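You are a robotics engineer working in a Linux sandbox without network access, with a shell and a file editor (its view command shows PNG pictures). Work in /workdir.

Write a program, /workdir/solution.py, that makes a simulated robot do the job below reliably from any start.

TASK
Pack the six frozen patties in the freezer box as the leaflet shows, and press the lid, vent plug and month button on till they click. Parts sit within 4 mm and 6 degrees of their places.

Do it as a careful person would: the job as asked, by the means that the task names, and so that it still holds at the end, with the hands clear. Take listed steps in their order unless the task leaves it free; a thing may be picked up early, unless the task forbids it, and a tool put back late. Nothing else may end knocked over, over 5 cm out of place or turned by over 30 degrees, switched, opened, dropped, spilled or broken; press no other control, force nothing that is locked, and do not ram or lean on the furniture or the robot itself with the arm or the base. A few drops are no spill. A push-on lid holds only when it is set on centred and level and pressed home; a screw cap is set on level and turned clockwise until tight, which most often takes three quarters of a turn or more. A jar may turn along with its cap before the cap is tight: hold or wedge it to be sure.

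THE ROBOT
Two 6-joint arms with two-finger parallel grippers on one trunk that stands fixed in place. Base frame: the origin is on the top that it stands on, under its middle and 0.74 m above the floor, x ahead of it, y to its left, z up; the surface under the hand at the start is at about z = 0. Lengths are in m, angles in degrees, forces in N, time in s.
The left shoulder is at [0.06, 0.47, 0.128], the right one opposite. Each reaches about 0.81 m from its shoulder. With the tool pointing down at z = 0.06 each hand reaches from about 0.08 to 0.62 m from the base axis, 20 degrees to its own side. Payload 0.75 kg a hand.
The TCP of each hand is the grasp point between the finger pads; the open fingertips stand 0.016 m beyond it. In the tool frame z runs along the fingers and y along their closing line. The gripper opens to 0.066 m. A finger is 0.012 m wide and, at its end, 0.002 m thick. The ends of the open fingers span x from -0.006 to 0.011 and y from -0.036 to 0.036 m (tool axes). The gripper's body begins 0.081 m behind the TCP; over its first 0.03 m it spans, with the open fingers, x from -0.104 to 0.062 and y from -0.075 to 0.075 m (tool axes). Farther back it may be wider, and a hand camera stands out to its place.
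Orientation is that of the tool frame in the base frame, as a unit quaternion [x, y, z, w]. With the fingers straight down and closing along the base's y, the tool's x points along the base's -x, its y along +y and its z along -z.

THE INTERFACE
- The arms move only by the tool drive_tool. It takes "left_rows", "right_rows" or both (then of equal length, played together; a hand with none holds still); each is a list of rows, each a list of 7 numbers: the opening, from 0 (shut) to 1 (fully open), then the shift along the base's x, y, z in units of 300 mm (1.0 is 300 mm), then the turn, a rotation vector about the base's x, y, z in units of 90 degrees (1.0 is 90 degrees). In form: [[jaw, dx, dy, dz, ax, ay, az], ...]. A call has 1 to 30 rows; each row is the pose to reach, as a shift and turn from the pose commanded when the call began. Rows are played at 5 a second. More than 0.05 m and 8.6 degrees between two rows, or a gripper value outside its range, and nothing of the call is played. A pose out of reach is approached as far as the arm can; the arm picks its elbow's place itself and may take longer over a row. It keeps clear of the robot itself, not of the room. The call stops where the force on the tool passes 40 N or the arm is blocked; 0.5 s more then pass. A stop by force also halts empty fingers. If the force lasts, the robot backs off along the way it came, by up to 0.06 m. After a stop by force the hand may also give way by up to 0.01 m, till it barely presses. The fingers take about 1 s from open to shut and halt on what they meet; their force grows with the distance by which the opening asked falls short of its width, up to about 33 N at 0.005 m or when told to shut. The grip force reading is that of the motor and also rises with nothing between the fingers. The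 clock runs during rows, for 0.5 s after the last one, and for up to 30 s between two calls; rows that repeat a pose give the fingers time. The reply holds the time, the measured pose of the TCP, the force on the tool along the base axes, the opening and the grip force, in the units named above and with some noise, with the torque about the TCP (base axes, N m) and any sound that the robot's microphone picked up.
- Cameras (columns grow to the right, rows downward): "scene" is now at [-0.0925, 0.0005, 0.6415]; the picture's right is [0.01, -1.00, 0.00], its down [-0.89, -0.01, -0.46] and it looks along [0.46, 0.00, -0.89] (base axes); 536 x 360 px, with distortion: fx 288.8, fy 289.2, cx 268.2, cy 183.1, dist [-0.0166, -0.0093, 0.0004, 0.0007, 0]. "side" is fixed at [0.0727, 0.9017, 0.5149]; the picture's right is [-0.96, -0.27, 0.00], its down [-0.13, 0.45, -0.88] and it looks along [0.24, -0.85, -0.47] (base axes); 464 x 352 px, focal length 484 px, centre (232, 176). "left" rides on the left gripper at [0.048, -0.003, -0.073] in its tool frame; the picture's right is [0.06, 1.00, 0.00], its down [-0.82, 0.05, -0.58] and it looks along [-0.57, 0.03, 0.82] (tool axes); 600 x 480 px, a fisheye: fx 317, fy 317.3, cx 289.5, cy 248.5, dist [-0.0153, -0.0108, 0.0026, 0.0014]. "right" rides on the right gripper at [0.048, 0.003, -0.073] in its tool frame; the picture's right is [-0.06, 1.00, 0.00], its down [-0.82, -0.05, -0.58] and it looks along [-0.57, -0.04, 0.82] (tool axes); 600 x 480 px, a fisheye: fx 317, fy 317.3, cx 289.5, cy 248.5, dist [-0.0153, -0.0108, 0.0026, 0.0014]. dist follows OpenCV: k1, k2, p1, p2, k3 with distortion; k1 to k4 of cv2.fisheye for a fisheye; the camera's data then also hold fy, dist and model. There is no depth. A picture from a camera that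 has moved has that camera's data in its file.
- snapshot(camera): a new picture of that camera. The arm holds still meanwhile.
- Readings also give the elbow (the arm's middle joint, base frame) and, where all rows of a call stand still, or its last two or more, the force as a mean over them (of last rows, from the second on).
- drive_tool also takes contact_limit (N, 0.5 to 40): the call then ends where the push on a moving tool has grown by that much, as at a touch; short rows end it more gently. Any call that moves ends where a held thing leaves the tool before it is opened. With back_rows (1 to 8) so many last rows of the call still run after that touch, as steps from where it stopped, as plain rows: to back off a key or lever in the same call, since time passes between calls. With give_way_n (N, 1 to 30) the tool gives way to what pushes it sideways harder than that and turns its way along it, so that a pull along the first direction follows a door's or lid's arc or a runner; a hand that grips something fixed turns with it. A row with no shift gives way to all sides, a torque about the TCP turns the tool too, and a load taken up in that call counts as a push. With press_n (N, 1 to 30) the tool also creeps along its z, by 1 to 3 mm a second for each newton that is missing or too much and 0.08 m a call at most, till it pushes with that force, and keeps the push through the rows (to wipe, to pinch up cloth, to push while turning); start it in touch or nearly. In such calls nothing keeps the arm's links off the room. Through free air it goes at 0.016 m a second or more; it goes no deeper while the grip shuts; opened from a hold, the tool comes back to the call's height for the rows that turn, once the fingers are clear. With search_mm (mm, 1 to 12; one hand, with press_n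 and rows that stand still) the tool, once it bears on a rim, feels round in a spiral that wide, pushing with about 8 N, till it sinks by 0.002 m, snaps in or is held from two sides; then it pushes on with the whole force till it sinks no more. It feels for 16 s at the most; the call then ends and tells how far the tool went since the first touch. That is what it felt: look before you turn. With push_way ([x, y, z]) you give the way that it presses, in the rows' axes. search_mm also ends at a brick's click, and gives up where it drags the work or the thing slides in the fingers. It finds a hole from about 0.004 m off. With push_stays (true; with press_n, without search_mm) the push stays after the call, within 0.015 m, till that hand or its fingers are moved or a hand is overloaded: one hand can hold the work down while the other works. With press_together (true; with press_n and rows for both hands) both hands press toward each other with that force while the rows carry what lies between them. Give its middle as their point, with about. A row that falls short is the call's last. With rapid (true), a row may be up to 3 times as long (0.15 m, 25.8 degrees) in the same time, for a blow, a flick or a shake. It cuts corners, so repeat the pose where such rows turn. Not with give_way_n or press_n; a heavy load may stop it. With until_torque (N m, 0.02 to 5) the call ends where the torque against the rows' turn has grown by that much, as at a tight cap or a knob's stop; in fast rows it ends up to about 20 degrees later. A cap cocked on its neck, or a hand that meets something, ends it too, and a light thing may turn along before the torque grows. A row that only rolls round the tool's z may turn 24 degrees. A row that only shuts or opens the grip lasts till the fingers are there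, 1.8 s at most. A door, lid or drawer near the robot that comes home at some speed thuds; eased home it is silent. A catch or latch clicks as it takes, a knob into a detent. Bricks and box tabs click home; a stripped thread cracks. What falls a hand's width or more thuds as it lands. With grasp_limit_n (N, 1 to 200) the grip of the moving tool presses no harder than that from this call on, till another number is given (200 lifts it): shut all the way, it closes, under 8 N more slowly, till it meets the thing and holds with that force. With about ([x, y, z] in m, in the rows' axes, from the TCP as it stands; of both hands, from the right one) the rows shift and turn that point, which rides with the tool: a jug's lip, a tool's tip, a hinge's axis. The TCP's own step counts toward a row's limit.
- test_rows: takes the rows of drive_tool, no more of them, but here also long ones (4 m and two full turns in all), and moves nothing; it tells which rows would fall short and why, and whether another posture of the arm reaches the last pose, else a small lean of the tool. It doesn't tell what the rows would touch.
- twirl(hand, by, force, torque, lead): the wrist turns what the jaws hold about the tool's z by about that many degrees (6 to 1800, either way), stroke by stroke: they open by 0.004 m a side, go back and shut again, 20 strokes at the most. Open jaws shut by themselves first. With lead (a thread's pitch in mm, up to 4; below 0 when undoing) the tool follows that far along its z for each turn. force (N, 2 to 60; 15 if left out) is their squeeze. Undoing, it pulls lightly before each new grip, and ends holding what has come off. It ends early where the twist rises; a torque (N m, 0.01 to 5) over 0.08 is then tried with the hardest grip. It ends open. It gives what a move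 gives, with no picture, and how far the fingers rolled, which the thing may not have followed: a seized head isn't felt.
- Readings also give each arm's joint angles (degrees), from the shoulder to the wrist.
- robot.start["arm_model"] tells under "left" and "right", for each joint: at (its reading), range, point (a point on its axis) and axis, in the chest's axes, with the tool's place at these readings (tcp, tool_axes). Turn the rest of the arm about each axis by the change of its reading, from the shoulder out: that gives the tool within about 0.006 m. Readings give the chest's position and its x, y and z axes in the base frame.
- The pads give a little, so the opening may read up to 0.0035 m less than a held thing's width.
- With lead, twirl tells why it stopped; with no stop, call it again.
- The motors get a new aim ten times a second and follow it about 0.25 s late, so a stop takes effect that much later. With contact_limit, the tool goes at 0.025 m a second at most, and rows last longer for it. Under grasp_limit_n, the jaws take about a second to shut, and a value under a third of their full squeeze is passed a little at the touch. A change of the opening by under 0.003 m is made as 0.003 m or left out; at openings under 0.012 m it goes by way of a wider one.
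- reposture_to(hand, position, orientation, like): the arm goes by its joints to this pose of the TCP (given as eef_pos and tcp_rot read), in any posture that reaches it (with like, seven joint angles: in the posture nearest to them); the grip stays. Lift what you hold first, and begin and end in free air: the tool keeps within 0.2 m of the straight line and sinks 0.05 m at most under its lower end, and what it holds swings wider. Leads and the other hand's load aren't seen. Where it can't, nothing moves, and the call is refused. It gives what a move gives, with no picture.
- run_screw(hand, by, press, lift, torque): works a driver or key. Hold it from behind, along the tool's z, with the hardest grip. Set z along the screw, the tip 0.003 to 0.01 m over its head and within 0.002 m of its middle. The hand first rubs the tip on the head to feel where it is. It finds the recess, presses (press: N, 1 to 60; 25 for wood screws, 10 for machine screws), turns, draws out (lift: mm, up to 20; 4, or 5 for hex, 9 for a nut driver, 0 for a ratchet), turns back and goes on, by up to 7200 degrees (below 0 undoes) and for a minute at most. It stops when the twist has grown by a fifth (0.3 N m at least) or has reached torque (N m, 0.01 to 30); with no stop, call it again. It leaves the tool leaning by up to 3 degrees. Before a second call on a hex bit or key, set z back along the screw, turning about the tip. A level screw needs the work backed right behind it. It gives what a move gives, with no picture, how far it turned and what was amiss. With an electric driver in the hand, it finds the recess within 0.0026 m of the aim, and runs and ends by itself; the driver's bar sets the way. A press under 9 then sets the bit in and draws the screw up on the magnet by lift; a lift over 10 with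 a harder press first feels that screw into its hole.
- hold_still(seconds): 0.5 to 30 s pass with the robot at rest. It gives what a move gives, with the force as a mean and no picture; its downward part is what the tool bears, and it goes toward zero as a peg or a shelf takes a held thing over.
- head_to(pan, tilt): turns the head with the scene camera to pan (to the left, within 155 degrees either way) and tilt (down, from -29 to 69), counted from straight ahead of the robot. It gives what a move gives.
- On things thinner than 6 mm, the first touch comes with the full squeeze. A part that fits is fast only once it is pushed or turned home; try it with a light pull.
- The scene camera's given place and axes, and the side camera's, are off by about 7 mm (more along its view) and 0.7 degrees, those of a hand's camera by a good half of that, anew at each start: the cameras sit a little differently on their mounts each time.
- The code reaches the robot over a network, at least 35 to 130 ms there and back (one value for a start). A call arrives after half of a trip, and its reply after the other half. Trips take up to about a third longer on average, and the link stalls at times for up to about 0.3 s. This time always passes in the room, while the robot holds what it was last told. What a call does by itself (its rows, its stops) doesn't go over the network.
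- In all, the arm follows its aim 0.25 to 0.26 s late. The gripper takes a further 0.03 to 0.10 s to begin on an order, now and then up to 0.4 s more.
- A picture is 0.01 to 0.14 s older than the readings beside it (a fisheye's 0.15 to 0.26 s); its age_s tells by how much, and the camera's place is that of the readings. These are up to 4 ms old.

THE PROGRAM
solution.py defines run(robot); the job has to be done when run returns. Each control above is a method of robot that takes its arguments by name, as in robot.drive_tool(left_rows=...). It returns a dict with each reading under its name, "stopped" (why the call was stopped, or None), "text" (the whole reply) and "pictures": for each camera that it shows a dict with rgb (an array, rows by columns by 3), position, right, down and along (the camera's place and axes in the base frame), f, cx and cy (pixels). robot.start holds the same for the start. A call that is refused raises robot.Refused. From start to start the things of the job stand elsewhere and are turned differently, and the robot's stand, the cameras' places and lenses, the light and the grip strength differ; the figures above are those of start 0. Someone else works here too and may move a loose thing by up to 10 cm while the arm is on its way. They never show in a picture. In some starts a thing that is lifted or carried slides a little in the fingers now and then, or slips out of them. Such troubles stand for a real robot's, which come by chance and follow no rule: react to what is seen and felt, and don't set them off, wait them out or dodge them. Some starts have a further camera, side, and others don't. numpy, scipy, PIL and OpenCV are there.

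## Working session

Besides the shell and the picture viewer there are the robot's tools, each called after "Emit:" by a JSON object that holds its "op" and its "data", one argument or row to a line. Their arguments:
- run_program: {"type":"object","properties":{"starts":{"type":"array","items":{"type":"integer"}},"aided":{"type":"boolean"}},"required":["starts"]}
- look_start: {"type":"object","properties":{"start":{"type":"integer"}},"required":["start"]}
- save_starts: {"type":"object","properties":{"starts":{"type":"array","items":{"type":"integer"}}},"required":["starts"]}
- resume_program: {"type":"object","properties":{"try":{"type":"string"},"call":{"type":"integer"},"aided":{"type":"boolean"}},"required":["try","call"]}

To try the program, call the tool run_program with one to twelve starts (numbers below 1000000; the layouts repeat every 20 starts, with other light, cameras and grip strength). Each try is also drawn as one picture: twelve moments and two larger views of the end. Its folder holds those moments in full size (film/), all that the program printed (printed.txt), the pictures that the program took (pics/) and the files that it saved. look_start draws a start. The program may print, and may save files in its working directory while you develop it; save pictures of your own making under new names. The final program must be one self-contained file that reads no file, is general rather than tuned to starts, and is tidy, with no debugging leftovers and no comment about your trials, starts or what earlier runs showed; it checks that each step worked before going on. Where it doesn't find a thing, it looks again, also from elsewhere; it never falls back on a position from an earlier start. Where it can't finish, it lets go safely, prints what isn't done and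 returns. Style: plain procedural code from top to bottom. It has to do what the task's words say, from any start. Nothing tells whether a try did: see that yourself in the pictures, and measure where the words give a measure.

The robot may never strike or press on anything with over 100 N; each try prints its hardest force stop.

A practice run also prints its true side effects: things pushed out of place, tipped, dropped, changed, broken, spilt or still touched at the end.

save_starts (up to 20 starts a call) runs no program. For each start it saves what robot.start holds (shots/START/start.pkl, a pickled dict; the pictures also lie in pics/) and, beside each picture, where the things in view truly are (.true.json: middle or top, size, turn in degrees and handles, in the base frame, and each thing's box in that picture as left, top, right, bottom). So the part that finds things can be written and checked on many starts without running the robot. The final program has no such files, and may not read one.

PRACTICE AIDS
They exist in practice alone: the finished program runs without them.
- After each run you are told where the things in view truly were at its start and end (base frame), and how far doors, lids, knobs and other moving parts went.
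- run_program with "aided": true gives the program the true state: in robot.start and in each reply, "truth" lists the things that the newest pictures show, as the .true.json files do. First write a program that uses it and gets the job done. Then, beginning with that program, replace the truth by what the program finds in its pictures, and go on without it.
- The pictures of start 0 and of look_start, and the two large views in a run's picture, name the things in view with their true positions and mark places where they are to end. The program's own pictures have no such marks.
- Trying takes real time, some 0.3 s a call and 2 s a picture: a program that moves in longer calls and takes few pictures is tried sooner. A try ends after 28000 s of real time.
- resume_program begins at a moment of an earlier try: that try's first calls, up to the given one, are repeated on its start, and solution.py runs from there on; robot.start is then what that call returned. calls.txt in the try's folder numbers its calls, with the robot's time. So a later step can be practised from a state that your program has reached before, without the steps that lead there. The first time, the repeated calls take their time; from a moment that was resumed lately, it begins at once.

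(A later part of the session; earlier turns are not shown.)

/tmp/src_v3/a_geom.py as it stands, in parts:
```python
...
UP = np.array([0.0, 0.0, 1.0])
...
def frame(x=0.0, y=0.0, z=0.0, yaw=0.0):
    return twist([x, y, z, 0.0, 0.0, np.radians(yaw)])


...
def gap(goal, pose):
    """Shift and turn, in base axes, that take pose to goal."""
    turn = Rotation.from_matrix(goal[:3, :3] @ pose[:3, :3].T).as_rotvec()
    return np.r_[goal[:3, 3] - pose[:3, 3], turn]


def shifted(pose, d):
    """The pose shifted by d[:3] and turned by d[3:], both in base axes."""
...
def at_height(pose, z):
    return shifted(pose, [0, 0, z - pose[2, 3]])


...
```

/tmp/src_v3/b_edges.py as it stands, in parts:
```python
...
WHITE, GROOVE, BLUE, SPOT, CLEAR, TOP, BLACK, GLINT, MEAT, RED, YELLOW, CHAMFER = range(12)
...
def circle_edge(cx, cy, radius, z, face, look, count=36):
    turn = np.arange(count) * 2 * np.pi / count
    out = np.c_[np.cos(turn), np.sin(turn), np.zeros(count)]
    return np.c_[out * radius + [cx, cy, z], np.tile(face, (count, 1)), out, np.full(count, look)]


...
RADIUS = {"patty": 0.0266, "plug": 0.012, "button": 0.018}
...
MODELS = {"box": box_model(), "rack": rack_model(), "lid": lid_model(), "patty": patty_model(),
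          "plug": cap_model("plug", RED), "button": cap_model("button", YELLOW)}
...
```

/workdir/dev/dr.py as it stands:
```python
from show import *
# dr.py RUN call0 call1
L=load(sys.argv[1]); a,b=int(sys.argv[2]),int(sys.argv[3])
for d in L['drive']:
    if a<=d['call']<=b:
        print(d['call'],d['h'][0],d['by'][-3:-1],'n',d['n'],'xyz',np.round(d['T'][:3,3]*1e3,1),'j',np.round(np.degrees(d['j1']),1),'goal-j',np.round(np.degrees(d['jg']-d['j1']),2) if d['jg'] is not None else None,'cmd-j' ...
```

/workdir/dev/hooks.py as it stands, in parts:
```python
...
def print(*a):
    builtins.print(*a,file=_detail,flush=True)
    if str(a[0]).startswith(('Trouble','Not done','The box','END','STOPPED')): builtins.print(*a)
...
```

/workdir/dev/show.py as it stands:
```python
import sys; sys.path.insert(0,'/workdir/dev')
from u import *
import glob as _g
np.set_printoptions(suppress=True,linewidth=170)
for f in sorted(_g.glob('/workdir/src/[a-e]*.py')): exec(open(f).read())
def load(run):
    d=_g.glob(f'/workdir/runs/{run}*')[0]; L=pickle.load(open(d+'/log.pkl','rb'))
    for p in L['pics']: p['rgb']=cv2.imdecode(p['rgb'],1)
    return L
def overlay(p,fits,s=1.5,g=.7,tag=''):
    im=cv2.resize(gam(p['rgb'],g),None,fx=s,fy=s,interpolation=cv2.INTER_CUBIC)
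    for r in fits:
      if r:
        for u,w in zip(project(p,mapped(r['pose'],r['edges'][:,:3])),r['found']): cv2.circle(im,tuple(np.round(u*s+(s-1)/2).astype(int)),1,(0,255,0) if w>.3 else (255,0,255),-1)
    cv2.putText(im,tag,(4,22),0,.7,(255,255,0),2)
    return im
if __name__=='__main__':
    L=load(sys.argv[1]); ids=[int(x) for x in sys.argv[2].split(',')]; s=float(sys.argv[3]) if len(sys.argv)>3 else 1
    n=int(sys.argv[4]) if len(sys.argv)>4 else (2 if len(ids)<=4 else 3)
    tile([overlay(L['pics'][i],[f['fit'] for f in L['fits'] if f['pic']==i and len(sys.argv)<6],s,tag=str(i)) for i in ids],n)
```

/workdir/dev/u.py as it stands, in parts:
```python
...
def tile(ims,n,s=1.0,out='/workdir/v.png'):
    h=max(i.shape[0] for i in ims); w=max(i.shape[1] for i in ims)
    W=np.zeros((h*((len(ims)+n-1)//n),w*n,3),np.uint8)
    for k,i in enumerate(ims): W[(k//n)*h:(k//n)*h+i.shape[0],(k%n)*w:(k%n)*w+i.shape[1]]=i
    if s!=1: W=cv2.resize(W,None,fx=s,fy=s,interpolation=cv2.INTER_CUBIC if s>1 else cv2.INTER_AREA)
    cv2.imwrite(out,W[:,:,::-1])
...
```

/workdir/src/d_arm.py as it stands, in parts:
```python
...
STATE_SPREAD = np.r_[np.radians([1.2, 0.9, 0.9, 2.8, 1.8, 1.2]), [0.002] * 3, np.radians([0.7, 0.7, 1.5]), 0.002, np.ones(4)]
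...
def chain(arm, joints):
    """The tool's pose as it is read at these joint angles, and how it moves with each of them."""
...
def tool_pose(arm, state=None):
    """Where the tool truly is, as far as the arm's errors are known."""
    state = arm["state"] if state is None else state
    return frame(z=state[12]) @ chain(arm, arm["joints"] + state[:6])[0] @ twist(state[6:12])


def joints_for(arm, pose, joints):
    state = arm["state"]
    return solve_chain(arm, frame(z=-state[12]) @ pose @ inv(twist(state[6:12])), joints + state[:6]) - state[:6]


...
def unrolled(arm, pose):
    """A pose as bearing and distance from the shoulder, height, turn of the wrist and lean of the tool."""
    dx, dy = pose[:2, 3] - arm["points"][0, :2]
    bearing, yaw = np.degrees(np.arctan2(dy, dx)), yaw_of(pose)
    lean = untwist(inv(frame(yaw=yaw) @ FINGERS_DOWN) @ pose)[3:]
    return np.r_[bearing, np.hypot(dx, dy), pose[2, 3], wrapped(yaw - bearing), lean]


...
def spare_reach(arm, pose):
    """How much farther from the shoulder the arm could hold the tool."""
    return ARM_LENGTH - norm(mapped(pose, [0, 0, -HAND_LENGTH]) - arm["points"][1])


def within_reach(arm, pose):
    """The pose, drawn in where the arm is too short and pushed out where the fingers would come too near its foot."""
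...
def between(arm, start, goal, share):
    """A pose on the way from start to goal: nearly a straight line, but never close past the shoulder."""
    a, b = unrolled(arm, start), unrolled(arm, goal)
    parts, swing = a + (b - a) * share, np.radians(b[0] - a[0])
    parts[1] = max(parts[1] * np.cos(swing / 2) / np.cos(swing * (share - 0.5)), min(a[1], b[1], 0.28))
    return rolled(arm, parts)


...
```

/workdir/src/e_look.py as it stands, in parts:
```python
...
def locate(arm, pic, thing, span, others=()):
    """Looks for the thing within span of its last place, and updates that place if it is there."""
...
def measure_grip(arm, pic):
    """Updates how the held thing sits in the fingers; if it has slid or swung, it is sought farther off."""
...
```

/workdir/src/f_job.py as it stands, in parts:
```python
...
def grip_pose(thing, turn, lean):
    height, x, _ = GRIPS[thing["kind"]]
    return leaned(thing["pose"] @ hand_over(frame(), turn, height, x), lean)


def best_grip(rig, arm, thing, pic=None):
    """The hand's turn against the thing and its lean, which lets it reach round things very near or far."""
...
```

View /workdir/v.png

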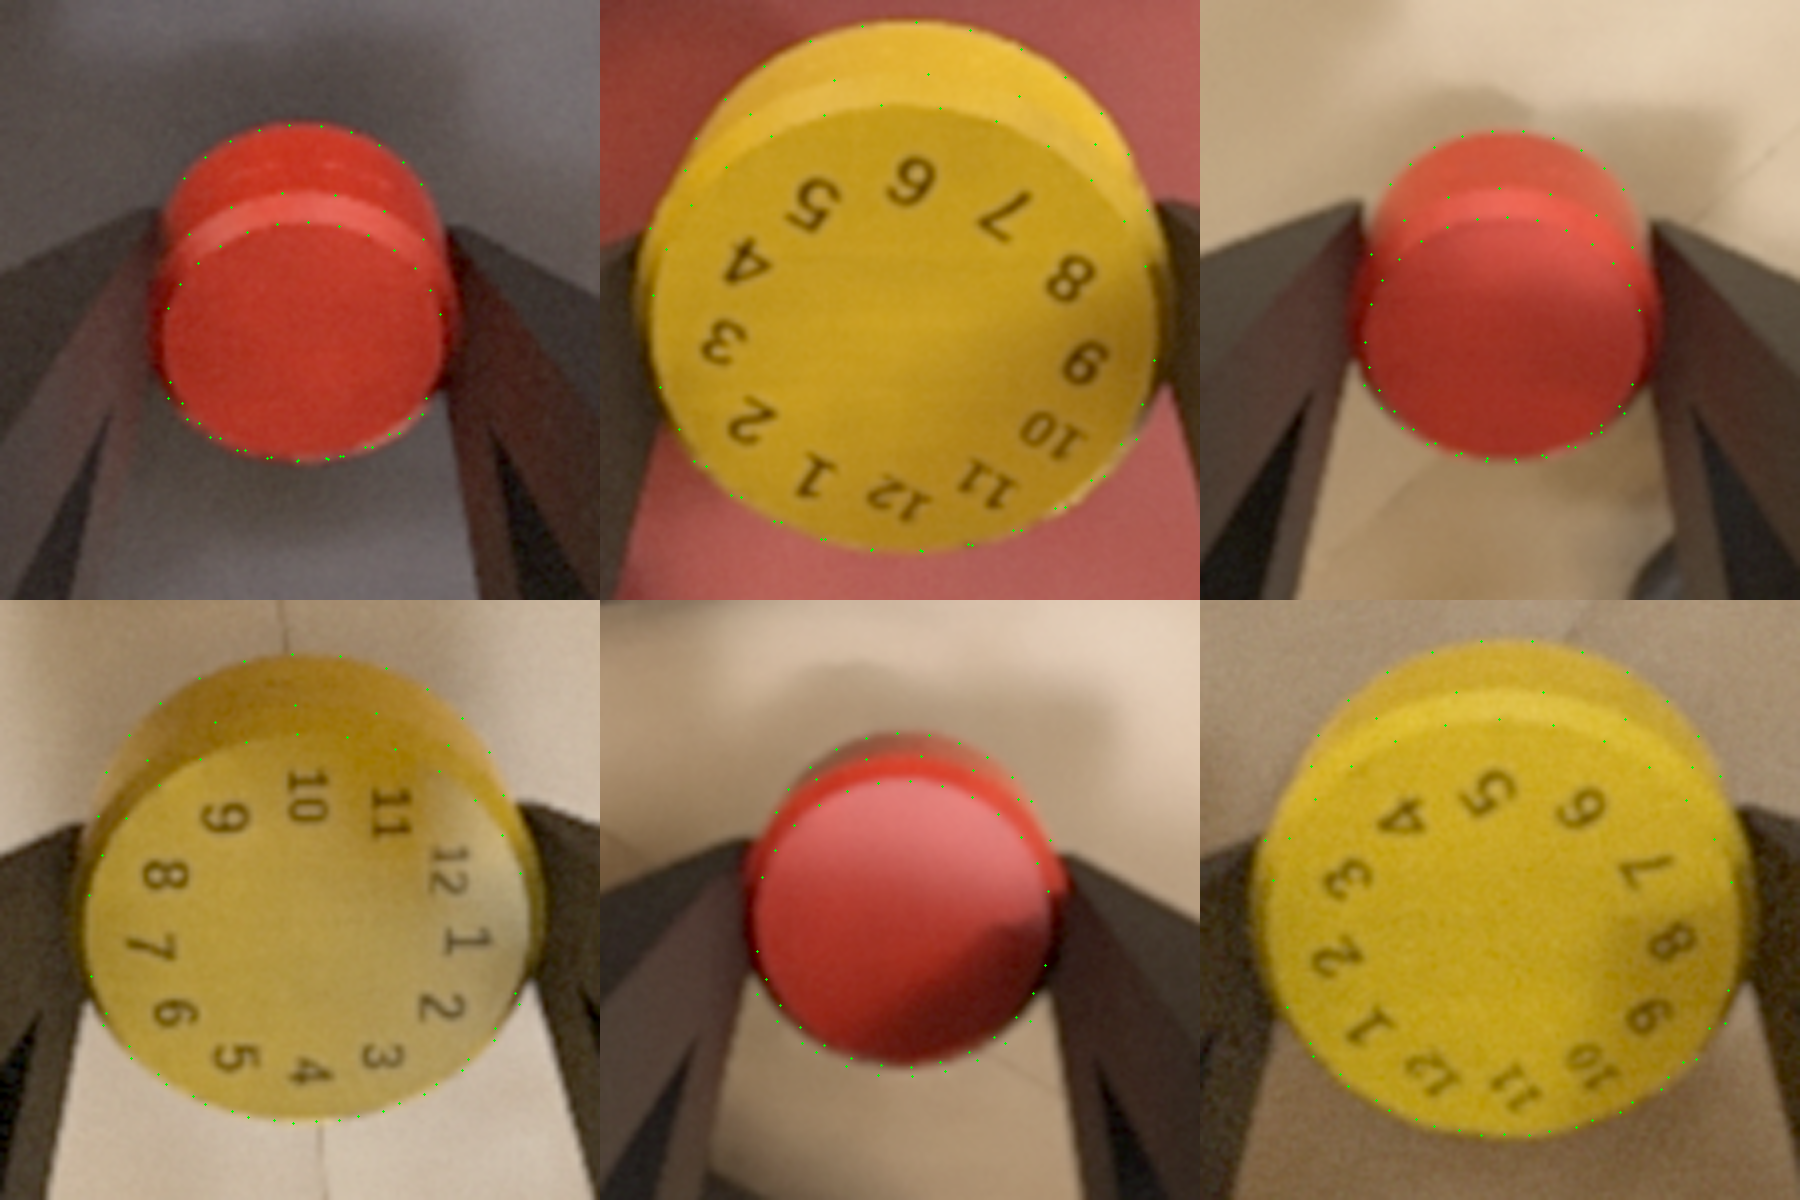

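```bash
cd /workdir/dev && cat > t12.py <<'E'
from show import *
import glob
def cap(kind,look,a,b,h):
    radius, top = RADIUS[kind], h
    shoulder = circle_edge(0, 0, radius, top - b, UP, CHAMFER, 40)
    edges = [circle_edge(0, 0, radius - a, top, UP, CHAMFER, 60), shoulder[:, [0, 1, 2, 6, 7, 8, 3, 4, 5, 9]],
             circle_edge(0, 0, radius, top - b, UP, look, 60), circle_edge(0, 0, radius, 0, -UP, look, 60)]
    return {"edges": np.vstack(edges), "solids": []}
cases=[]
for d in sorted(glob.glob('/workdir/runs/022*')+glob.glob('/workdir/runs/019*')):
    L=load(d.split('/')[-1])
    for kind,name in (('plug','vent plug'),('button','month button')):
        F=[f for f in L['fits'] if f['what']=='held '+kind and f['fit']]
        arm=pickle.loads(F[0]['before']); G=[f for f in L['fits'] if f['what']==kind and f['pic']<F[0]['pic']][-1]
        tr=[t for t in L['pics'][G['pic']]['truth'] if t['name']==name][0]
        zexp=arm['taken at'][2,3]-tr['foot_top_z'][0]
        cases.append((d[-3:],kind,F[0]['before'],[L['pics'][f['pic']] for f in F[:4]],zexp,arm['grip'][0,3],G['pose'][2,3]-tr['foot_top_z'][0]))
print('loose z error',[(k,np.round(np.mean([c[6] for c in cases if c[1]==k])*1e3,2)) for k in ('plug','button')])
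for a,b,h in [(1.5,1.8,14.5),(1.3,1.6,14.5),(1.2,1.5,14.5),(1.2,1.2,14.5),(1.3,1.6,15),(1.2,1.6,15),(1.0,1.5,15)]:
  for kind,look in (('plug',RED),('button',YELLOW)):
    MODELS[kind]=cap(kind,look,a/1e3,b/1e3,h/1e3); out=[]
    for c in cases:
        if c[1]!=kind: continue
        arm=pickle.loads(c[2]); row=[]; g0=arm['grip']
        for p in c[3]:
            f=measure_grip(arm,p); row.append([f['share'],(arm['grip'][0,3]-c[5])*1e3,(arm['grip'][2,3]-c[4])*1e3,np.degrees(gap(arm['grip'],g0)[4])])
        out.append(np.r_[row[0],row[-1]])
    print(a,b,h,kind,'first share,dx,dz,tilt / last',np.round(np.median(out,0),2))
E
python3 t12.py
```

```text
loose z error [('plug', np.float64(0.64)), ('button', np.float64(0.79))]
1.5 1.8 14.5 plug first share,dx,dz,tilt / last [ 0.88 -0.52 -0.31 -0.13  0.76 -0.04 -0.76  0.65]
1.5 1.8 14.5 button first share,dx,dz,tilt / last [ 0.89 -0.81 -0.34 -0.3   0.78 -0.25 -1.36  0.35]
1.3 1.6 14.5 plug first share,dx,dz,tilt / last [ 0.89 -0.7   0.36  0.31  0.78 -0.07 -0.47  1.26]
1.3 1.6 14.5 button first share,dx,dz,tilt / last [ 0.89 -0.91  0.03  0.19  0.78 -0.47 -0.81  0.62]
1.2 1.5 14.5 plug first share,dx,dz,tilt / last [ 0.88 -0.78  0.62  0.6   0.78 -0.19 -0.12  1.55]
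1.2 1.5 14.5 button first share,dx,dz,tilt / last [ 0.89 -0.96  0.21  0.47  0.78 -0.61 -0.53  0.84]
1.2 1.2 14.5 plug first share,dx,dz,tilt / last [ 0.86 -0.83  0.85  0.61  0.76  0.04 -0.12  1.83]
1.2 1.2 14.5 button first share,dx,dz,tilt / last [ 0.86 -1.    0.37  0.49  0.78 -0.59 -0.44  1.02]
1.3 1.6 15 plug first share,dx,dz,tilt / last [ 0.88 -0.96  1.03 -0.03  0.77 -0.16  0.04  1.16]
1.3 1.6 15 button first share,dx,dz,tilt / last [ 0.89 -1.06  0.67 -0.07  0.78 -0.48 -0.29  0.58]
1.2 1.6 15 plug first share,dx,dz,tilt / last [ 0.89 -1.04  1.3   0.23  0.77 -0.37  0.38  1.24]
1.2 1.6 15 button first share,dx,dz,tilt / last [ 0.89 -1.1   0.82  0.19  0.78 -0.64 -0.03  0.73]
1.0 1.5 15 plug first share,dx,dz,tilt / last [ 0.86 -1.2   1.81  0.82  0.74 -0.84  1.2   1.53]
1.0 1.5 15 button first share,dx,dz,tilt / last [ 0.85 -1.15  1.14  0.76  0.75 -0.84  0.53  1.11]
```

```bash
cd /workdir/dev && cat > t13.py <<'E'
from show import *
exec(open('/workdir/src/f_job.py').read())
L=load('022_start125')
f=[f for f in L['fits'] if f['pic']==80][0]
arm,thing,span,others,k=pickle.loads(f['before']); pic=L['pics'][80]
locate(arm,pic,thing,span,others)
rig={'arms':[arm],'leaflet':np.array([0.547,0.143]),'failures':[],'box':{'pose':frame(0.16,0.038,0.073)}}
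print(np.round(unrolled(arm,tool_pose(arm)),3),spare_reach(arm,tool_pose(arm)))
grip=best_grip(rig,arm,thing,pic); print(grip)
goal=shifted(grip_pose(thing,*grip),0.04*UP); over=within_reach(arm,at_height(goal,0.14))
print(np.round(unrolled(arm,over),3),spare_reach(arm,over),spare_reach(arm,goal))
j=arm['joints']
for s in np.linspace(0,1,11):
    T=between(arm,tool_pose(arm),over,s)
    try: j=joints_for(arm,T,j); ok=np.round(np.degrees(j))
    except Trouble: ok='FAIL'
    print(round(s,1),round(spare_reach(arm,T),4),ok)
E
python3 t13.py
```

```text
[ 43.544   0.558   0.139 136.273  -0.019  -0.054   0.001] -0.002073309019961389
(110, -8)
[45.989  0.57   0.14  64.011 -0.    -0.14   0.   ] 0.007390621980636336 0.019280750812802117
0.0 -0.0021 [  41.   57.   14.    2.  110. -137.]
0.1 -0.0033 FAIL
0.2 -0.004 FAIL
0.3 -0.0042 FAIL
0.4 -0.0039 FAIL
0.5 -0.003 FAIL
0.6 -0.0017 FAIL
0.7 0.0 [ 41.  62.   4.   7. 112. -86.]
0.8 0.0022 [ 41.  64.  -1.   8. 114. -78.]
0.9 0.0047 [ 41.  66.  -4.   8. 114. -71.]
1.0 0.0074 [ 42.  67.  -7.   8. 115. -63.]
```

```bash
cd /workdir/dev && python3 dr.py 022_start125 578 585; python3 - <<'E'
from show import *
L=load('022_start125')
f=[f for f in L['fits'] if f['pic']==80][0]
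arm,thing,span,others,k=pickle.loads(f['before']); print(np.round(arm['state'],4), np.round(unrolled(arm,tool_pose(arm)),3),spare_reach(arm,tool_pose(arm)), np.degrees(arm['range']))
E
```

```text
578 l ['move', 'drive'] n 18 xyz [278.6 305.2 184.8] j [ 36.  -14.8 114.5   2.   83.4  -6.5] goal-j [-0.58  1.07  0.83  0.22 -0.79 -0.28] cmd-j [-0.74  0.25  1.2   0.11 -0.65 -0.13] F [ 7. -6.  1.]
579 l ['move', 'drive'] n 13 xyz [288.4 469.1 209.9] j [ -0.6 -24.1 117.5   1.7  89.7   2.6] goal-j [-0.32  0.53 -0.43  0.07  0.23 -0.52] cmd-j [-0.48 -0.3  -0.8  -0.04  0.38 -0.37] F [ 1.  0. -4.]
580 r ['move', 'drive'] n 13 xyz [ 296.7 -288.3  174.6] j [ 35.5  -9.3 110.7   0.4  78.3  -8.2] goal-j [ 0.41 -0.86 -0.05 -0.04 -0.48  0.31] cmd-j [ 0.57 -0.04 -0.42 -0.15 -0.62  0.16] F [-6. -4. -2.]
581 r ['move', 'drive'] n 22 xyz [190.   44.3 141.2] j [ 73.8  38.3  49.    0.5  91.1 -14.7] goal-j [ 0.04 -0.57 -0.29 -0.24  0.84 -0.05] cmd-j [ 0.2   0.25 -0.66 -0.35  0.98 -0.2 ] F [ -5. -17.  -5.]
583 r ['move', 'drive'] n 23 xyz [464.5 -85.7 139.2] j [  41.2   57.1   14.     1.5  110.2 -136.9] goal-j [  0.4   -9.14  17.58  -1.47 -11.44  -0.31] cmd-j [  0.24  -8.33  17.23  -1.36 -11.31  -0.46] F [-4. -3.  1.]
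585 r ['move', 'drive'] n 23 xyz [ 400.2 -334.7  184.5] j [ 19.9   2.1  95.8   0.2  80.8 -69. ] goal-j [-0.76  0.03  1.9   1.56 -2.28 -0.76] cmd-j [-0.92 -0.79  2.27  1.45 -2.42 -0.61] F [9. 4. 2.]
[ 0.0339 -0.0025 -0.0047 -0.0032  0.0375  0.0045  0.0011 -0.0004  0.0012  0.0011 -0.0008  0.0069 -0.0011  0.1607  0.0383  0.073  -0.0024] [ 43.54    0.558   0.139 136.279  -0.019  -0.054   0.001] -0.002055159905114401 [[-175.  175.]
 [-104.   70.]
 [   2.  178.]
 [-175.  175.]
 [-105.  126.]
 [-175.  175.]]
```

```bash
cd /workdir/dev && python3 - <<'E'
from show import *
import glob
for d in sorted(glob.glob('/workdir/runs/02[12]*')+glob.glob('/workdir/runs/018*')):
    L=pickle.load(open(d+'/log.pkl','rb')); D=L['drive']
    for i,x in enumerate(D):
        if x['jg'] is not None and abs(np.degrees(x['jg']-x['j1'])).max()>4:
            arm=L['arms'][{'left':'left','right':'right'}[x['h']]]
            print(d[-12:],x['call'],x['h'][0],x['by'][:3],'n',x['n'],'j0',np.round(np.degrees(x['j0'])),'j',np.round(np.degrees(x['j1'])),'goal-j',np.round(np.degrees(x['jg']-x['j1']),1),'pose',np.round(gap(chain(arm,x['jg'])[0],chain(arm,x['j1'])[0])*([1e3]*3+[57.3]*3),1))
E
grep -n "^58[0-5]\|^ *58[0-5]" ../runs/022_start125/calls.txt | cut -c1-400
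```

```text
018_start109 414 r ['set_down', 'travel', 'move'] n 21 j0 [ 67.  19.  84.  -2.  80. -15.] j [ 70.  46.  39.  -3. 100.  72.] goal-j [-0.6 -2.8  4.4  1.6 -3.4 -0.2] pose [ 0.1 -1.7  3.   2.2  0.9 -0.2]
018_start109 599 r ['set_down', 'travel', 'move'] n 25 j0 [ 56.  30.  66.  -2.  87. -45.] j [ 71.  48.  35.  -4. 103.  71.] goal-j [-0.5 -3.9  6.9  1.6 -5.8  0.2] pose [-1.   0.5  0.6  3.2  0.5 -0.2]
018_start109 677 r ['pick', 'travel', 'move'] n 23 j0 [70. 44. 40. -2. 99. 73.] j [ 48.  49.  31.  -1. 107. -42.] goal-j [ 0.7 -4.9  9.4 -1.7 -7.2  0.1] pose [-1.5 -0.5 -1.8  0.9 -3.1  0.5]
018_start109 754 r ['look_at_box', 'travel', 'move'] n 23 j0 [79. 37. 52. -2. 94. 81.] j [ 74.  44.  37.  -0. 103. -14.] goal-j [ 0.7 -2.9  5.3 -1.8 -4.3  0.3] pose [-0.8 -0.8 -0.8  1.3 -2.2  0.3]
018_start111 330 l ['set_down', 'travel', 'move'] n 25 j0 [ 23.  19.  83.  -4.  77. -76.] j [78. 27. 71. -4. 85. 79.] goal-j [ 0.1 -2.2  3.3  0.5 -4.2  0.4] pose [-2.7 -1.4  0.8 -3.2 -0.1  0.1]
018_start111 581 r ['pick', 'travel', 'move'] n 23 j0 [68. 35. 55.  1. 90. 68.] j [ 39.  51.  27.   2. 105. -51.] goal-j [ 0.1 -4.8  8.8 -1.  -6.6 -0.3] pose [ 1.2 -1.5  1.4  0.9 -2.6  0.1]
018_start111 599 r ['set_down', 'travel', 'move'] n 25 j0 [ 39.  46.  38.   0.  97. -61.] j [78. 31. 64. -1. 88. 77.] goal-j [-0.5 -1.8  3.4  1.3 -4.3 -0.4] pose [ 0.3  1.4 -1.9  2.9  0.6 -0.3]
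018_start112 308 l ['set_down', 'travel', 'move'] n 23 j0 [ 27.  24.  75.  -2.  81. -64.] j [76. 31. 64. -3. 88. 75.] goal-j [-0.3 -2.5  3.9  1.1 -4.4 -0.3] pose [-1.6  0.2  1.3 -3.1  0.4 -0.2]
018_start112 443 r ['pick', 'travel', 'move'] n 22 j0 [ 70.  28.  65.   3.  87. -23.] j [  29.   -6.  112.    4.   76. -151.] goal-j [ 0.3 -0.5  2.5 -1.  -4.   0.5] pose [  1.8  -1.  -10.6   0.   -2.2  -0.1]
018_start113 519 r ['pick', 'travel', 'move'] n 24 j0 [70. 35. 57. -3. 89. 72.] j [ 41.  50.  29.  -2. 105. -50.] goal-j [ 0.4 -4.5  8.3 -1.3 -6.6  0.3] pose [ 0.8 -0.3  0.2  0.8 -2.9  0.2]
018_start113 538 r ['set_down', 'travel', 'move'] n 23 j0 [ 42.  49.  33.  -4. 100. -49.] j [80. 32. 63. -5. 88. 81.] goal-j [-0.6 -2.1  3.6  1.4 -4.2 -0.7] pose [ 0.3  0.1 -1.   2.9  1.   0.2]
018_start115 554 r ['pick', 'travel', 'move'] n 23 j0 [68. 35. 55.  1. 90. 68.] j [ 39.  51.  27.   2. 105. -50.] goal-j [ 0.6 -3.6  6.  -1.  -4.3 -0.3] pose [-2.   1.6  4.6  0.5 -2.1  0.6]
018_start115 578 r ['set_down', 'travel', 'move'] n 25 j0 [ 40.  45.  39.   0.  97. -60.] j [78. 31. 65. -0. 88. 77.] goal-j [-0.4 -1.9  3.3  1.  -4.1 -0.1] pose [ 0.4  0.8 -1.   2.8  0.4 -0.4]
018_start116 544 r ['set_down', 'travel', 'move'] n 22 j0 [ 32.  28.  69.  -1.  82. -58.] j [76. 27. 71. -3. 84. 73.] goal-j [-0.4 -2.1  3.5  1.3 -4.2 -0.5] pose [-1.3 -0.1 -1.   3.   0.6  0. ]
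021_start120 594 r ['set_down', 'travel', 'move'] n 25 j0 [ 31.  28.  69.   1.  82. -68.] j [67. 35. 58.  0. 89. 67.] goal-j [-0.3 -2.2  3.7  1.3 -4.1 -0.2] pose [-1.7  1.   0.6  2.9  0.2 -0.2]
021_start122 593 r ['set_down', 'travel', 'move'] n 27 j0 [ 37.  24.  75.   7.  79. -61.] j [66. 32. 61.  6. 87. 78.] goal-j [-0.3 -2.2  3.5  1.3 -4.5 -0.4] pose [-0.8  2.6  1.5  3.4 -0.2 -0.5]
022_start123 310 r ['set_down', 'travel', 'move'] n 20 j0 [ 65.  16.  86.   6.  78. -14.] j [ 71.  48.  33.   3. 100.  67.] goal-j [-0.5 -2.7  4.1  1.4 -3.1  0.2] pose [ 0.3 -0.6  5.1  2.1  0.7 -0.8]
022_start123 396 r ['set_down', 'travel', 'move'] n 22 j0 [ 54.  26.  71.   5.  83. -36.] j [71. 46. 36.  3. 99. 69.] goal-j [-0.6 -3.7  6.4  1.7 -5.1 -0.4] pose [-1.1 -0.6  2.3  2.9  0.9 -0.3]
022_start123 420 r ['pick', 'travel', 'move'] n 22 j0 [70. 44. 38.  5. 97. 68.] j [ 46.  46.  34.   8. 102. -43.] goal-j [ 0.6 -3.6  6.6 -2.1 -5.4 -0.3] pose [ 0.1 -0.6 -0.8  0.4 -3.   0. ]
022_start124 319 l ['set_down', 'travel', 'move'] n 23 j0 [ 21.  21.  81.  -2.  79. -71.] j [77. 25. 74. -2. 85. 75.] goal-j [-0.1 -2.4  3.6  0.8 -4.5 -0.1] pose [-2.2 -0.1  0.3 -3.3  0.1  0. ]
022_start124 518 r ['pick', 'travel', 'move'] n 23 j0 [69. 35. 56. -1. 91. 68.] j [ 38.  56.  16.   1. 112. -51.] goal-j [ 0.4 -7.7 14.3 -1.3 -9.2  0. ] pose [-0.4 -0.7  2.4  0.6 -2.8  0. ]
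022_start124 538 r ['set_down', 'travel', 'move'] n 27 j0 [ 40.  50.  29.  -1. 103. -69.] j [78. 31. 62. -2. 91. 78.] goal-j [-0.3 -2.1  4.2  1.  -5.5 -0.3] pose [-0.5  2.8 -4.4  3.5  0.3  0.1]
022_start124 681 r ['set_down', 'travel', 'move'] n 23 j0 [  33.   17.   83.   -1.   82. -148.] j [ 74.  38.  49.  -2.  98. -16.] goal-j [-0.4 -3.3  4.8  1.1 -4.5 -0.4] pose [-0.3 -1.   4.1  3.2  0.3  0.1]
022_start125 583 r ['pick', 'travel', 'move'] n 23 j0 [ 74.  38.  49.   1.  91. -15.] j [  41.   57.   14.    2.  110. -137.] goal-j [  0.4  -9.1  17.6  -1.5 -11.4  -0.3] pose [ 0.7 -0.6  1.   1.  -3.2  0.2]
022_start125 615 r ['set_down', 'travel', 'move'] n 25 j0 [ 42.  50.  29.   7.  94. -56.] j [85. 35. 57. -9. 89. 86.] goal-j [-0.5 -2.3  4.3  1.2 -5.1  0.4] pose [ 0.3  1.3 -2.2  3.2  0.9 -0.2]
022_start127 297 l ['set_down', 'travel', 'move'] n 23 j0 [ 32.  27.  71.  -1.  80. -57.] j [75. 29. 66. -2. 84. 75.] goal-j [-0.4 -2.   3.6  1.2 -4.3 -0.8] pose [-0.3 -0.2 -1.7 -2.8  0.5 -0.3]
022_start127 469 r ['pick', 'travel', 'move'] n 22 j0 [64. 35. 55.  2. 89. 65.] j [ 31.  27.  68.   3.  87. -55.] goal-j [ 0.6 -1.9  3.9 -1.7 -4.6  0.7] pose [ 0.2 -0.7 -4.4 -0.1 -3.1 -0.1]
022_start127 486 r ['set_down', 'travel', 'move'] n 22 j0 [ 31.  28.  68.   1.  83. -55.] j [74. 30. 66.  1. 86. 76.] goal-j [-0.7 -2.5  4.1  1.3 -4.5 -0.7] pose [ 1.4 -1.1  0.2  3.2  0.4 -0.3]
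022_start128 288 l ['set_down', 'travel', 'move'] n 25 j0 [ 32.  30.  65.  -3.  86. -70.] j [78. 31. 64. -5. 90. 76.] goal-j [-0.3 -2.3  3.8  1.  -4.5  0.1] pose [-1.1 -0.5 -0.4 -3.1  0.4  0.1]
022_start128 461 r ['set_down', 'travel', 'move'] n 27 j0 [ 31.  29.  67.   1.  85. -78.] j [77. 27. 69.  1. 88. 80.] goal-j [-0.4 -2.2  3.9  0.7 -4.8 -0.6] pose [ 0.9  0.3 -1.9  3.3 -0.   0. ]
022_start129 341 r ['set_down', 'travel', 'move'] n 24 j0 [ 67.  20.  83.  -2.  82. -26.] j [ 72.  48.  34.  -4. 104.  72.] goal-j [-0.6 -3.5  5.6  1.6 -4.4  0. ] pose [ 0.4 -1.   3.5  2.7  0.8 -0.3]
022_start129 375 r ['look_at_box', 'travel', 'move'] n 23 j0 [ 71.  44.  39.  -2. 101.  72.] j [ 76.  42.  41.  -1. 102. -13.] goal-j [ 0.5 -2.2  4.4 -1.3 -3.9  0.6] pose [ 0.1 -0.1 -2.   1.4 -1.8 -0.1]
022_start129 443 r ['set_down', 'travel', 'move'] n 23 j0 [ 56.  29.  66.  -3.  87. -36.] j [ 72.  48.  34.  -4. 105.  72.] goal-j [-0.6 -4.3  7.5  1.6 -6.   0.3] pose [-0.  -1.1  1.   3.1  0.6 -0.4]
022_start129 468 r ['pick', 'travel', 'move'] n 23 j0 [ 71.  44.  39.  -2. 101.  72.] j [ 49.  50.  28.  -1. 108. -43.] goal-j [ 0.6 -4.6  8.5 -1.6 -6.2  0.1] pose [-0.7 -0.4  0.3  0.7 -2.8  0.4]
022_start129 509 r ['look_at_box', 'travel', 'move'] n 23 j0 [80. 37. 52. -2. 95. 81.] j [ 75.  42.  41.  -1. 102. -13.] goal-j [ 0.7 -2.3  4.1 -1.5 -3.6  0.2] pose [-1.3  0.2  0.3  1.4 -1.9  0.5]
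022_start130 490 r ['set_down', 'travel', 'move'] n 27 j0 [ 38.  26.  72.   3.  83. -69.] j [73. 29. 67.  3. 89. 77.] goal-j [-0.1 -2.1  3.5  0.7 -4.6 -0.6] pose [-1.   2.  -0.5  3.4 -0.2  0.1]
022_start131 472 r ['set_down', 'travel', 'move'] n 26 j0 [ 39.  46.  38.   0.  98. -62.] j [74. 30. 67. -0. 87. 76.] goal-j [-0.4 -1.9  3.2  1.2 -4.4 -0.4] pose [-0.   2.1 -0.9  3.2  0.3 -0.2]
022_start132 344 l ['set_down', 'travel', 'move'] n 24 j0 [ 26.  24.  75.  -2.  81. -63.] j [77. 34. 59. -3. 91. 82.] goal-j [-0.5 -2.2  3.2  1.2 -4.1 -0.4] pose [ 0.8 -1.6  1.9 -3.2  0.5  0. ]
022_start132 510 r ['pick', 'travel', 'move'] n 21 j0 [65. 31. 61.  3. 88. 54.] j [ 36.  41.  45.   4.  98. -56.] goal-j [ 0.5 -2.5  4.4 -1.5 -4.1  0.1] pose [ 0.2 -0.7  0.3  0.1 -2.7  0.1]
580:580 1096.2 s drive_tool
581:581 1101.4 s drive_tool
582:582 1101.5 s snapshot
583:583 1107.2 s drive_tool
584:584 1107.3 s snapshot
585:585 1113.1 s drive_tool
```

```bash
cd /workdir/dev && cat > t14.py <<'E'
from show import *
L=load('022_start132'); fin=L['arms']['left']
ims=[]
for i in (3,5):
    f=[f for f in L['fits'] if f['pic']==i][0]; pic=L['pics'][i]
    arm,thing,span,others,k=pickle.loads(f['before'])
    ims.append(overlay(pic,[f['fit']],1.3,tag='run %.2f'%f['fit']['share']))
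    arm['state'][:13]=fin['state'][:13]; arm['cov']=fin['cov']*9+np.diag(STATE_SPREAD**2)*0.03; arm['linked']=None
    r=locate(arm,pic,thing,span,others); print(r['share'],np.round(np.degrees(r['state'][:6]),1))
    ims.append(overlay(pic,[r],1.3,tag='final state %.2f'%r['share']))
tile(ims,2)
E
python3 t14.py
python3 - <<'E'
import sys; sys.path.insert(0,'/workdir/dev')
from show import *
import glob
for d in sorted(glob.glob('/workdir/runs/022*')+glob.glob('/workdir/runs/018*')):
    L=pickle.load(open(d+'/log.pkl','rb'))
    for h in ('left','right'):
        F=[f for f in L['fits'] if f['fit'] and 'state' in f['fit'] and L['pics'][f['pic']]['h']==h]
        s=lambda f:np.round(np.degrees([f['fit']['state'][3]+f['fit']['state'][9]*0,f['fit']['state'][[1,2,4]].sum()]),1)
        print(d[-12:],h[0],F[0]['what'],'%.2f'%F[0]['fit']['share'],s(F[0]),s(F[2]),s(F[6]),s(F[15]),s(F[-1]))
E
```

```text
0.6502057613168725 [-1.7  0.2 -0.4  2.  -0.3 -0.5]
0.9259259259259259 [-1.6  0.1 -0.3  1.7 -0.5 -0.5]
018_start109 l box 0.99 [0.3 0.7] [0.2 1.2] [0.3 1. ] [0.2 1.1] [0.6 1.2]
018_start109 r box 1.00 [ 1.8 -2.5] [ 1.9 -2.7] [ 2.3 -2.9] [ 2.2 -3. ] [ 2.3 -3. ]
018_start111 l box 0.98 [2.3 0.1] [3.  0.7] [3.2 0.6] [3.6 0.9] [3.7 0.8]
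018_start111 r box 0.99 [-0.8  0.7] [-0.8  0.7] [-0.7  0.3] [-0.7 -0.1] [-0.6 -0.1]
018_start112 l box 0.99 [2.  0.1] [2.3 0.1] [ 2.3 -0. ] [2.3 0.1] [2.2 0.1]
018_start112 r box 1.00 [-2.4 -0.3] [-2.3 -0.4] [-2.5 -0.3] [-2.9 -0.2] [-2.7 -0.2]
018_start113 l box 0.95 [-0.9 -2.4] [-1.2 -2.2] [-1.4 -2. ] [-1.3 -2. ] [-1.1 -2.2]
018_start113 r box 1.00 [ 2.8 -1.4] [ 3.  -1.4] [ 3.5 -1.2] [ 3.7 -0.9] [ 3.8 -0.7]
018_start115 l box 1.00 [ 1.1 -1.5] [ 1.5 -1.5] [ 1.6 -1.6] [ 1.8 -1.6] [ 1.9 -1.9]
018_start115 r box 0.99 [-0.8 -0.3] [-0.7 -0.3] [-0.8 -0.4] [-0.9 -0.5] [-0.8 -0.2]
018_start116 l box 1.00 [-3.4  0.9] [-3.9  1.1] [-3.9  1.1] [-4.   1.3] [-4.2  1.4]
018_start116 r box 0.90 [2.3 0.5] [2.2 0.7] [1.9 0.7] [1.6 0.9] [1.6 1.1]
022_start123 l box 0.96 [ 0.7 -0.5] [ 0.4 -0.6] [ 0.6 -0.8] [ 0.6 -0.9] [ 0.5 -0.7]
022_start123 r box 0.99 [-5.7 -0.5] [-5.1 -0.3] [-5.1  0.3] [-4.9  0.6] [-5.   0.9]
022_start124 l box 0.95 [ 0.8 -2.6] [ 1.4 -1.6] [ 1.5 -1.2] [ 1.6 -1.2] [ 2.  -1.4]
022_start124 r box 0.98 [ 1.1 -2.3] [ 1.  -2.3] [ 0.9 -1.9] [ 0.8 -2. ] [ 0.6 -1.8]
022_start125 l box 0.95 [-1.  -3.5] [-1.4 -3.3] [-1.4 -3.4] [-1.4 -3.3] [-1.5 -3.4]
022_start125 r box 0.97 [0.5 1.9] [0.7 1.9] [0.2 1.9] [-0.2  1.7] [-0.5  1.6]
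022_start126 l box 0.89 [ 0.2 -1.5] [ 0.2 -1.3] [ 0.2 -1.2] [ 0.4 -1. ] [ 0.5 -1.2]
022_start126 r box 0.99 [-1.1 -2.1] [-1.2 -3.1] [-1.4 -3.2] [-2.  -3.1] [-2.  -2.9]
022_start127 l box 0.96 [1.5 1.8] [1.3 2.2] [1.1 2.4] [0.9 2.8] [1.  2.8]
022_start127 r box 1.00 [-1.1  1. ] [-1.3  0.9] [-1.5  1.1] [-1.7  1.1] [-1.9  1.3]
022_start128 l box 0.94 [ 2.3 -1.2] [ 3.2 -1.6] [ 3.4 -1.5] [ 3.4 -1.5] [ 3.3 -1.5]
022_start128 r box 1.00 [-0.3 -1.6] [-0.1 -1.8] [-0.9 -1. ] [-1. -1.] [-1.1 -0.4]
022_start129 l box 0.98 [-0.5  0.7] [0.1 0.7] [0.2 0.7] [0.5 1. ] [0.6 1.4]
022_start129 r box 1.00 [ 1.6 -3.8] [ 1.7 -3.9] [ 2.  -3.6] [ 2.2 -3.3] [ 2.3 -3. ]
022_start130 l box 0.98 [-2.2  0.9] [-1.5  0.7] [-1.5  0.6] [-1.1  0.3] [-1.   0.1]
022_start130 r box 0.96 [-2.9 -0.7] [-2.6 -1.2] [-3. -1.] [-3.4 -1.3] [-3.5 -1.3]
022_start131 l box 1.00 [ 4.  -0.9] [3.5 0.3] [3.6 0.6] [3.7 0.8] [3.8 0.8]
022_start131 r box 0.95 [-1.4 -0.4] [-1.1 -0.5] [-1.  -0.3] [-0.8 -0.3] [-0.7 -0.1]
022_start132 l box 0.78 [-1.4  0.2] [-1.4  0.6] [-1.2  0.4] [0.1 0.1] [ 1.8 -0.8]
022_start132 r box 1.00 [-3.2 -1.6] [-3.1 -1.4] [-2.8 -0.8] [-2.7 -0.6] [-2.7 -0.1]
```

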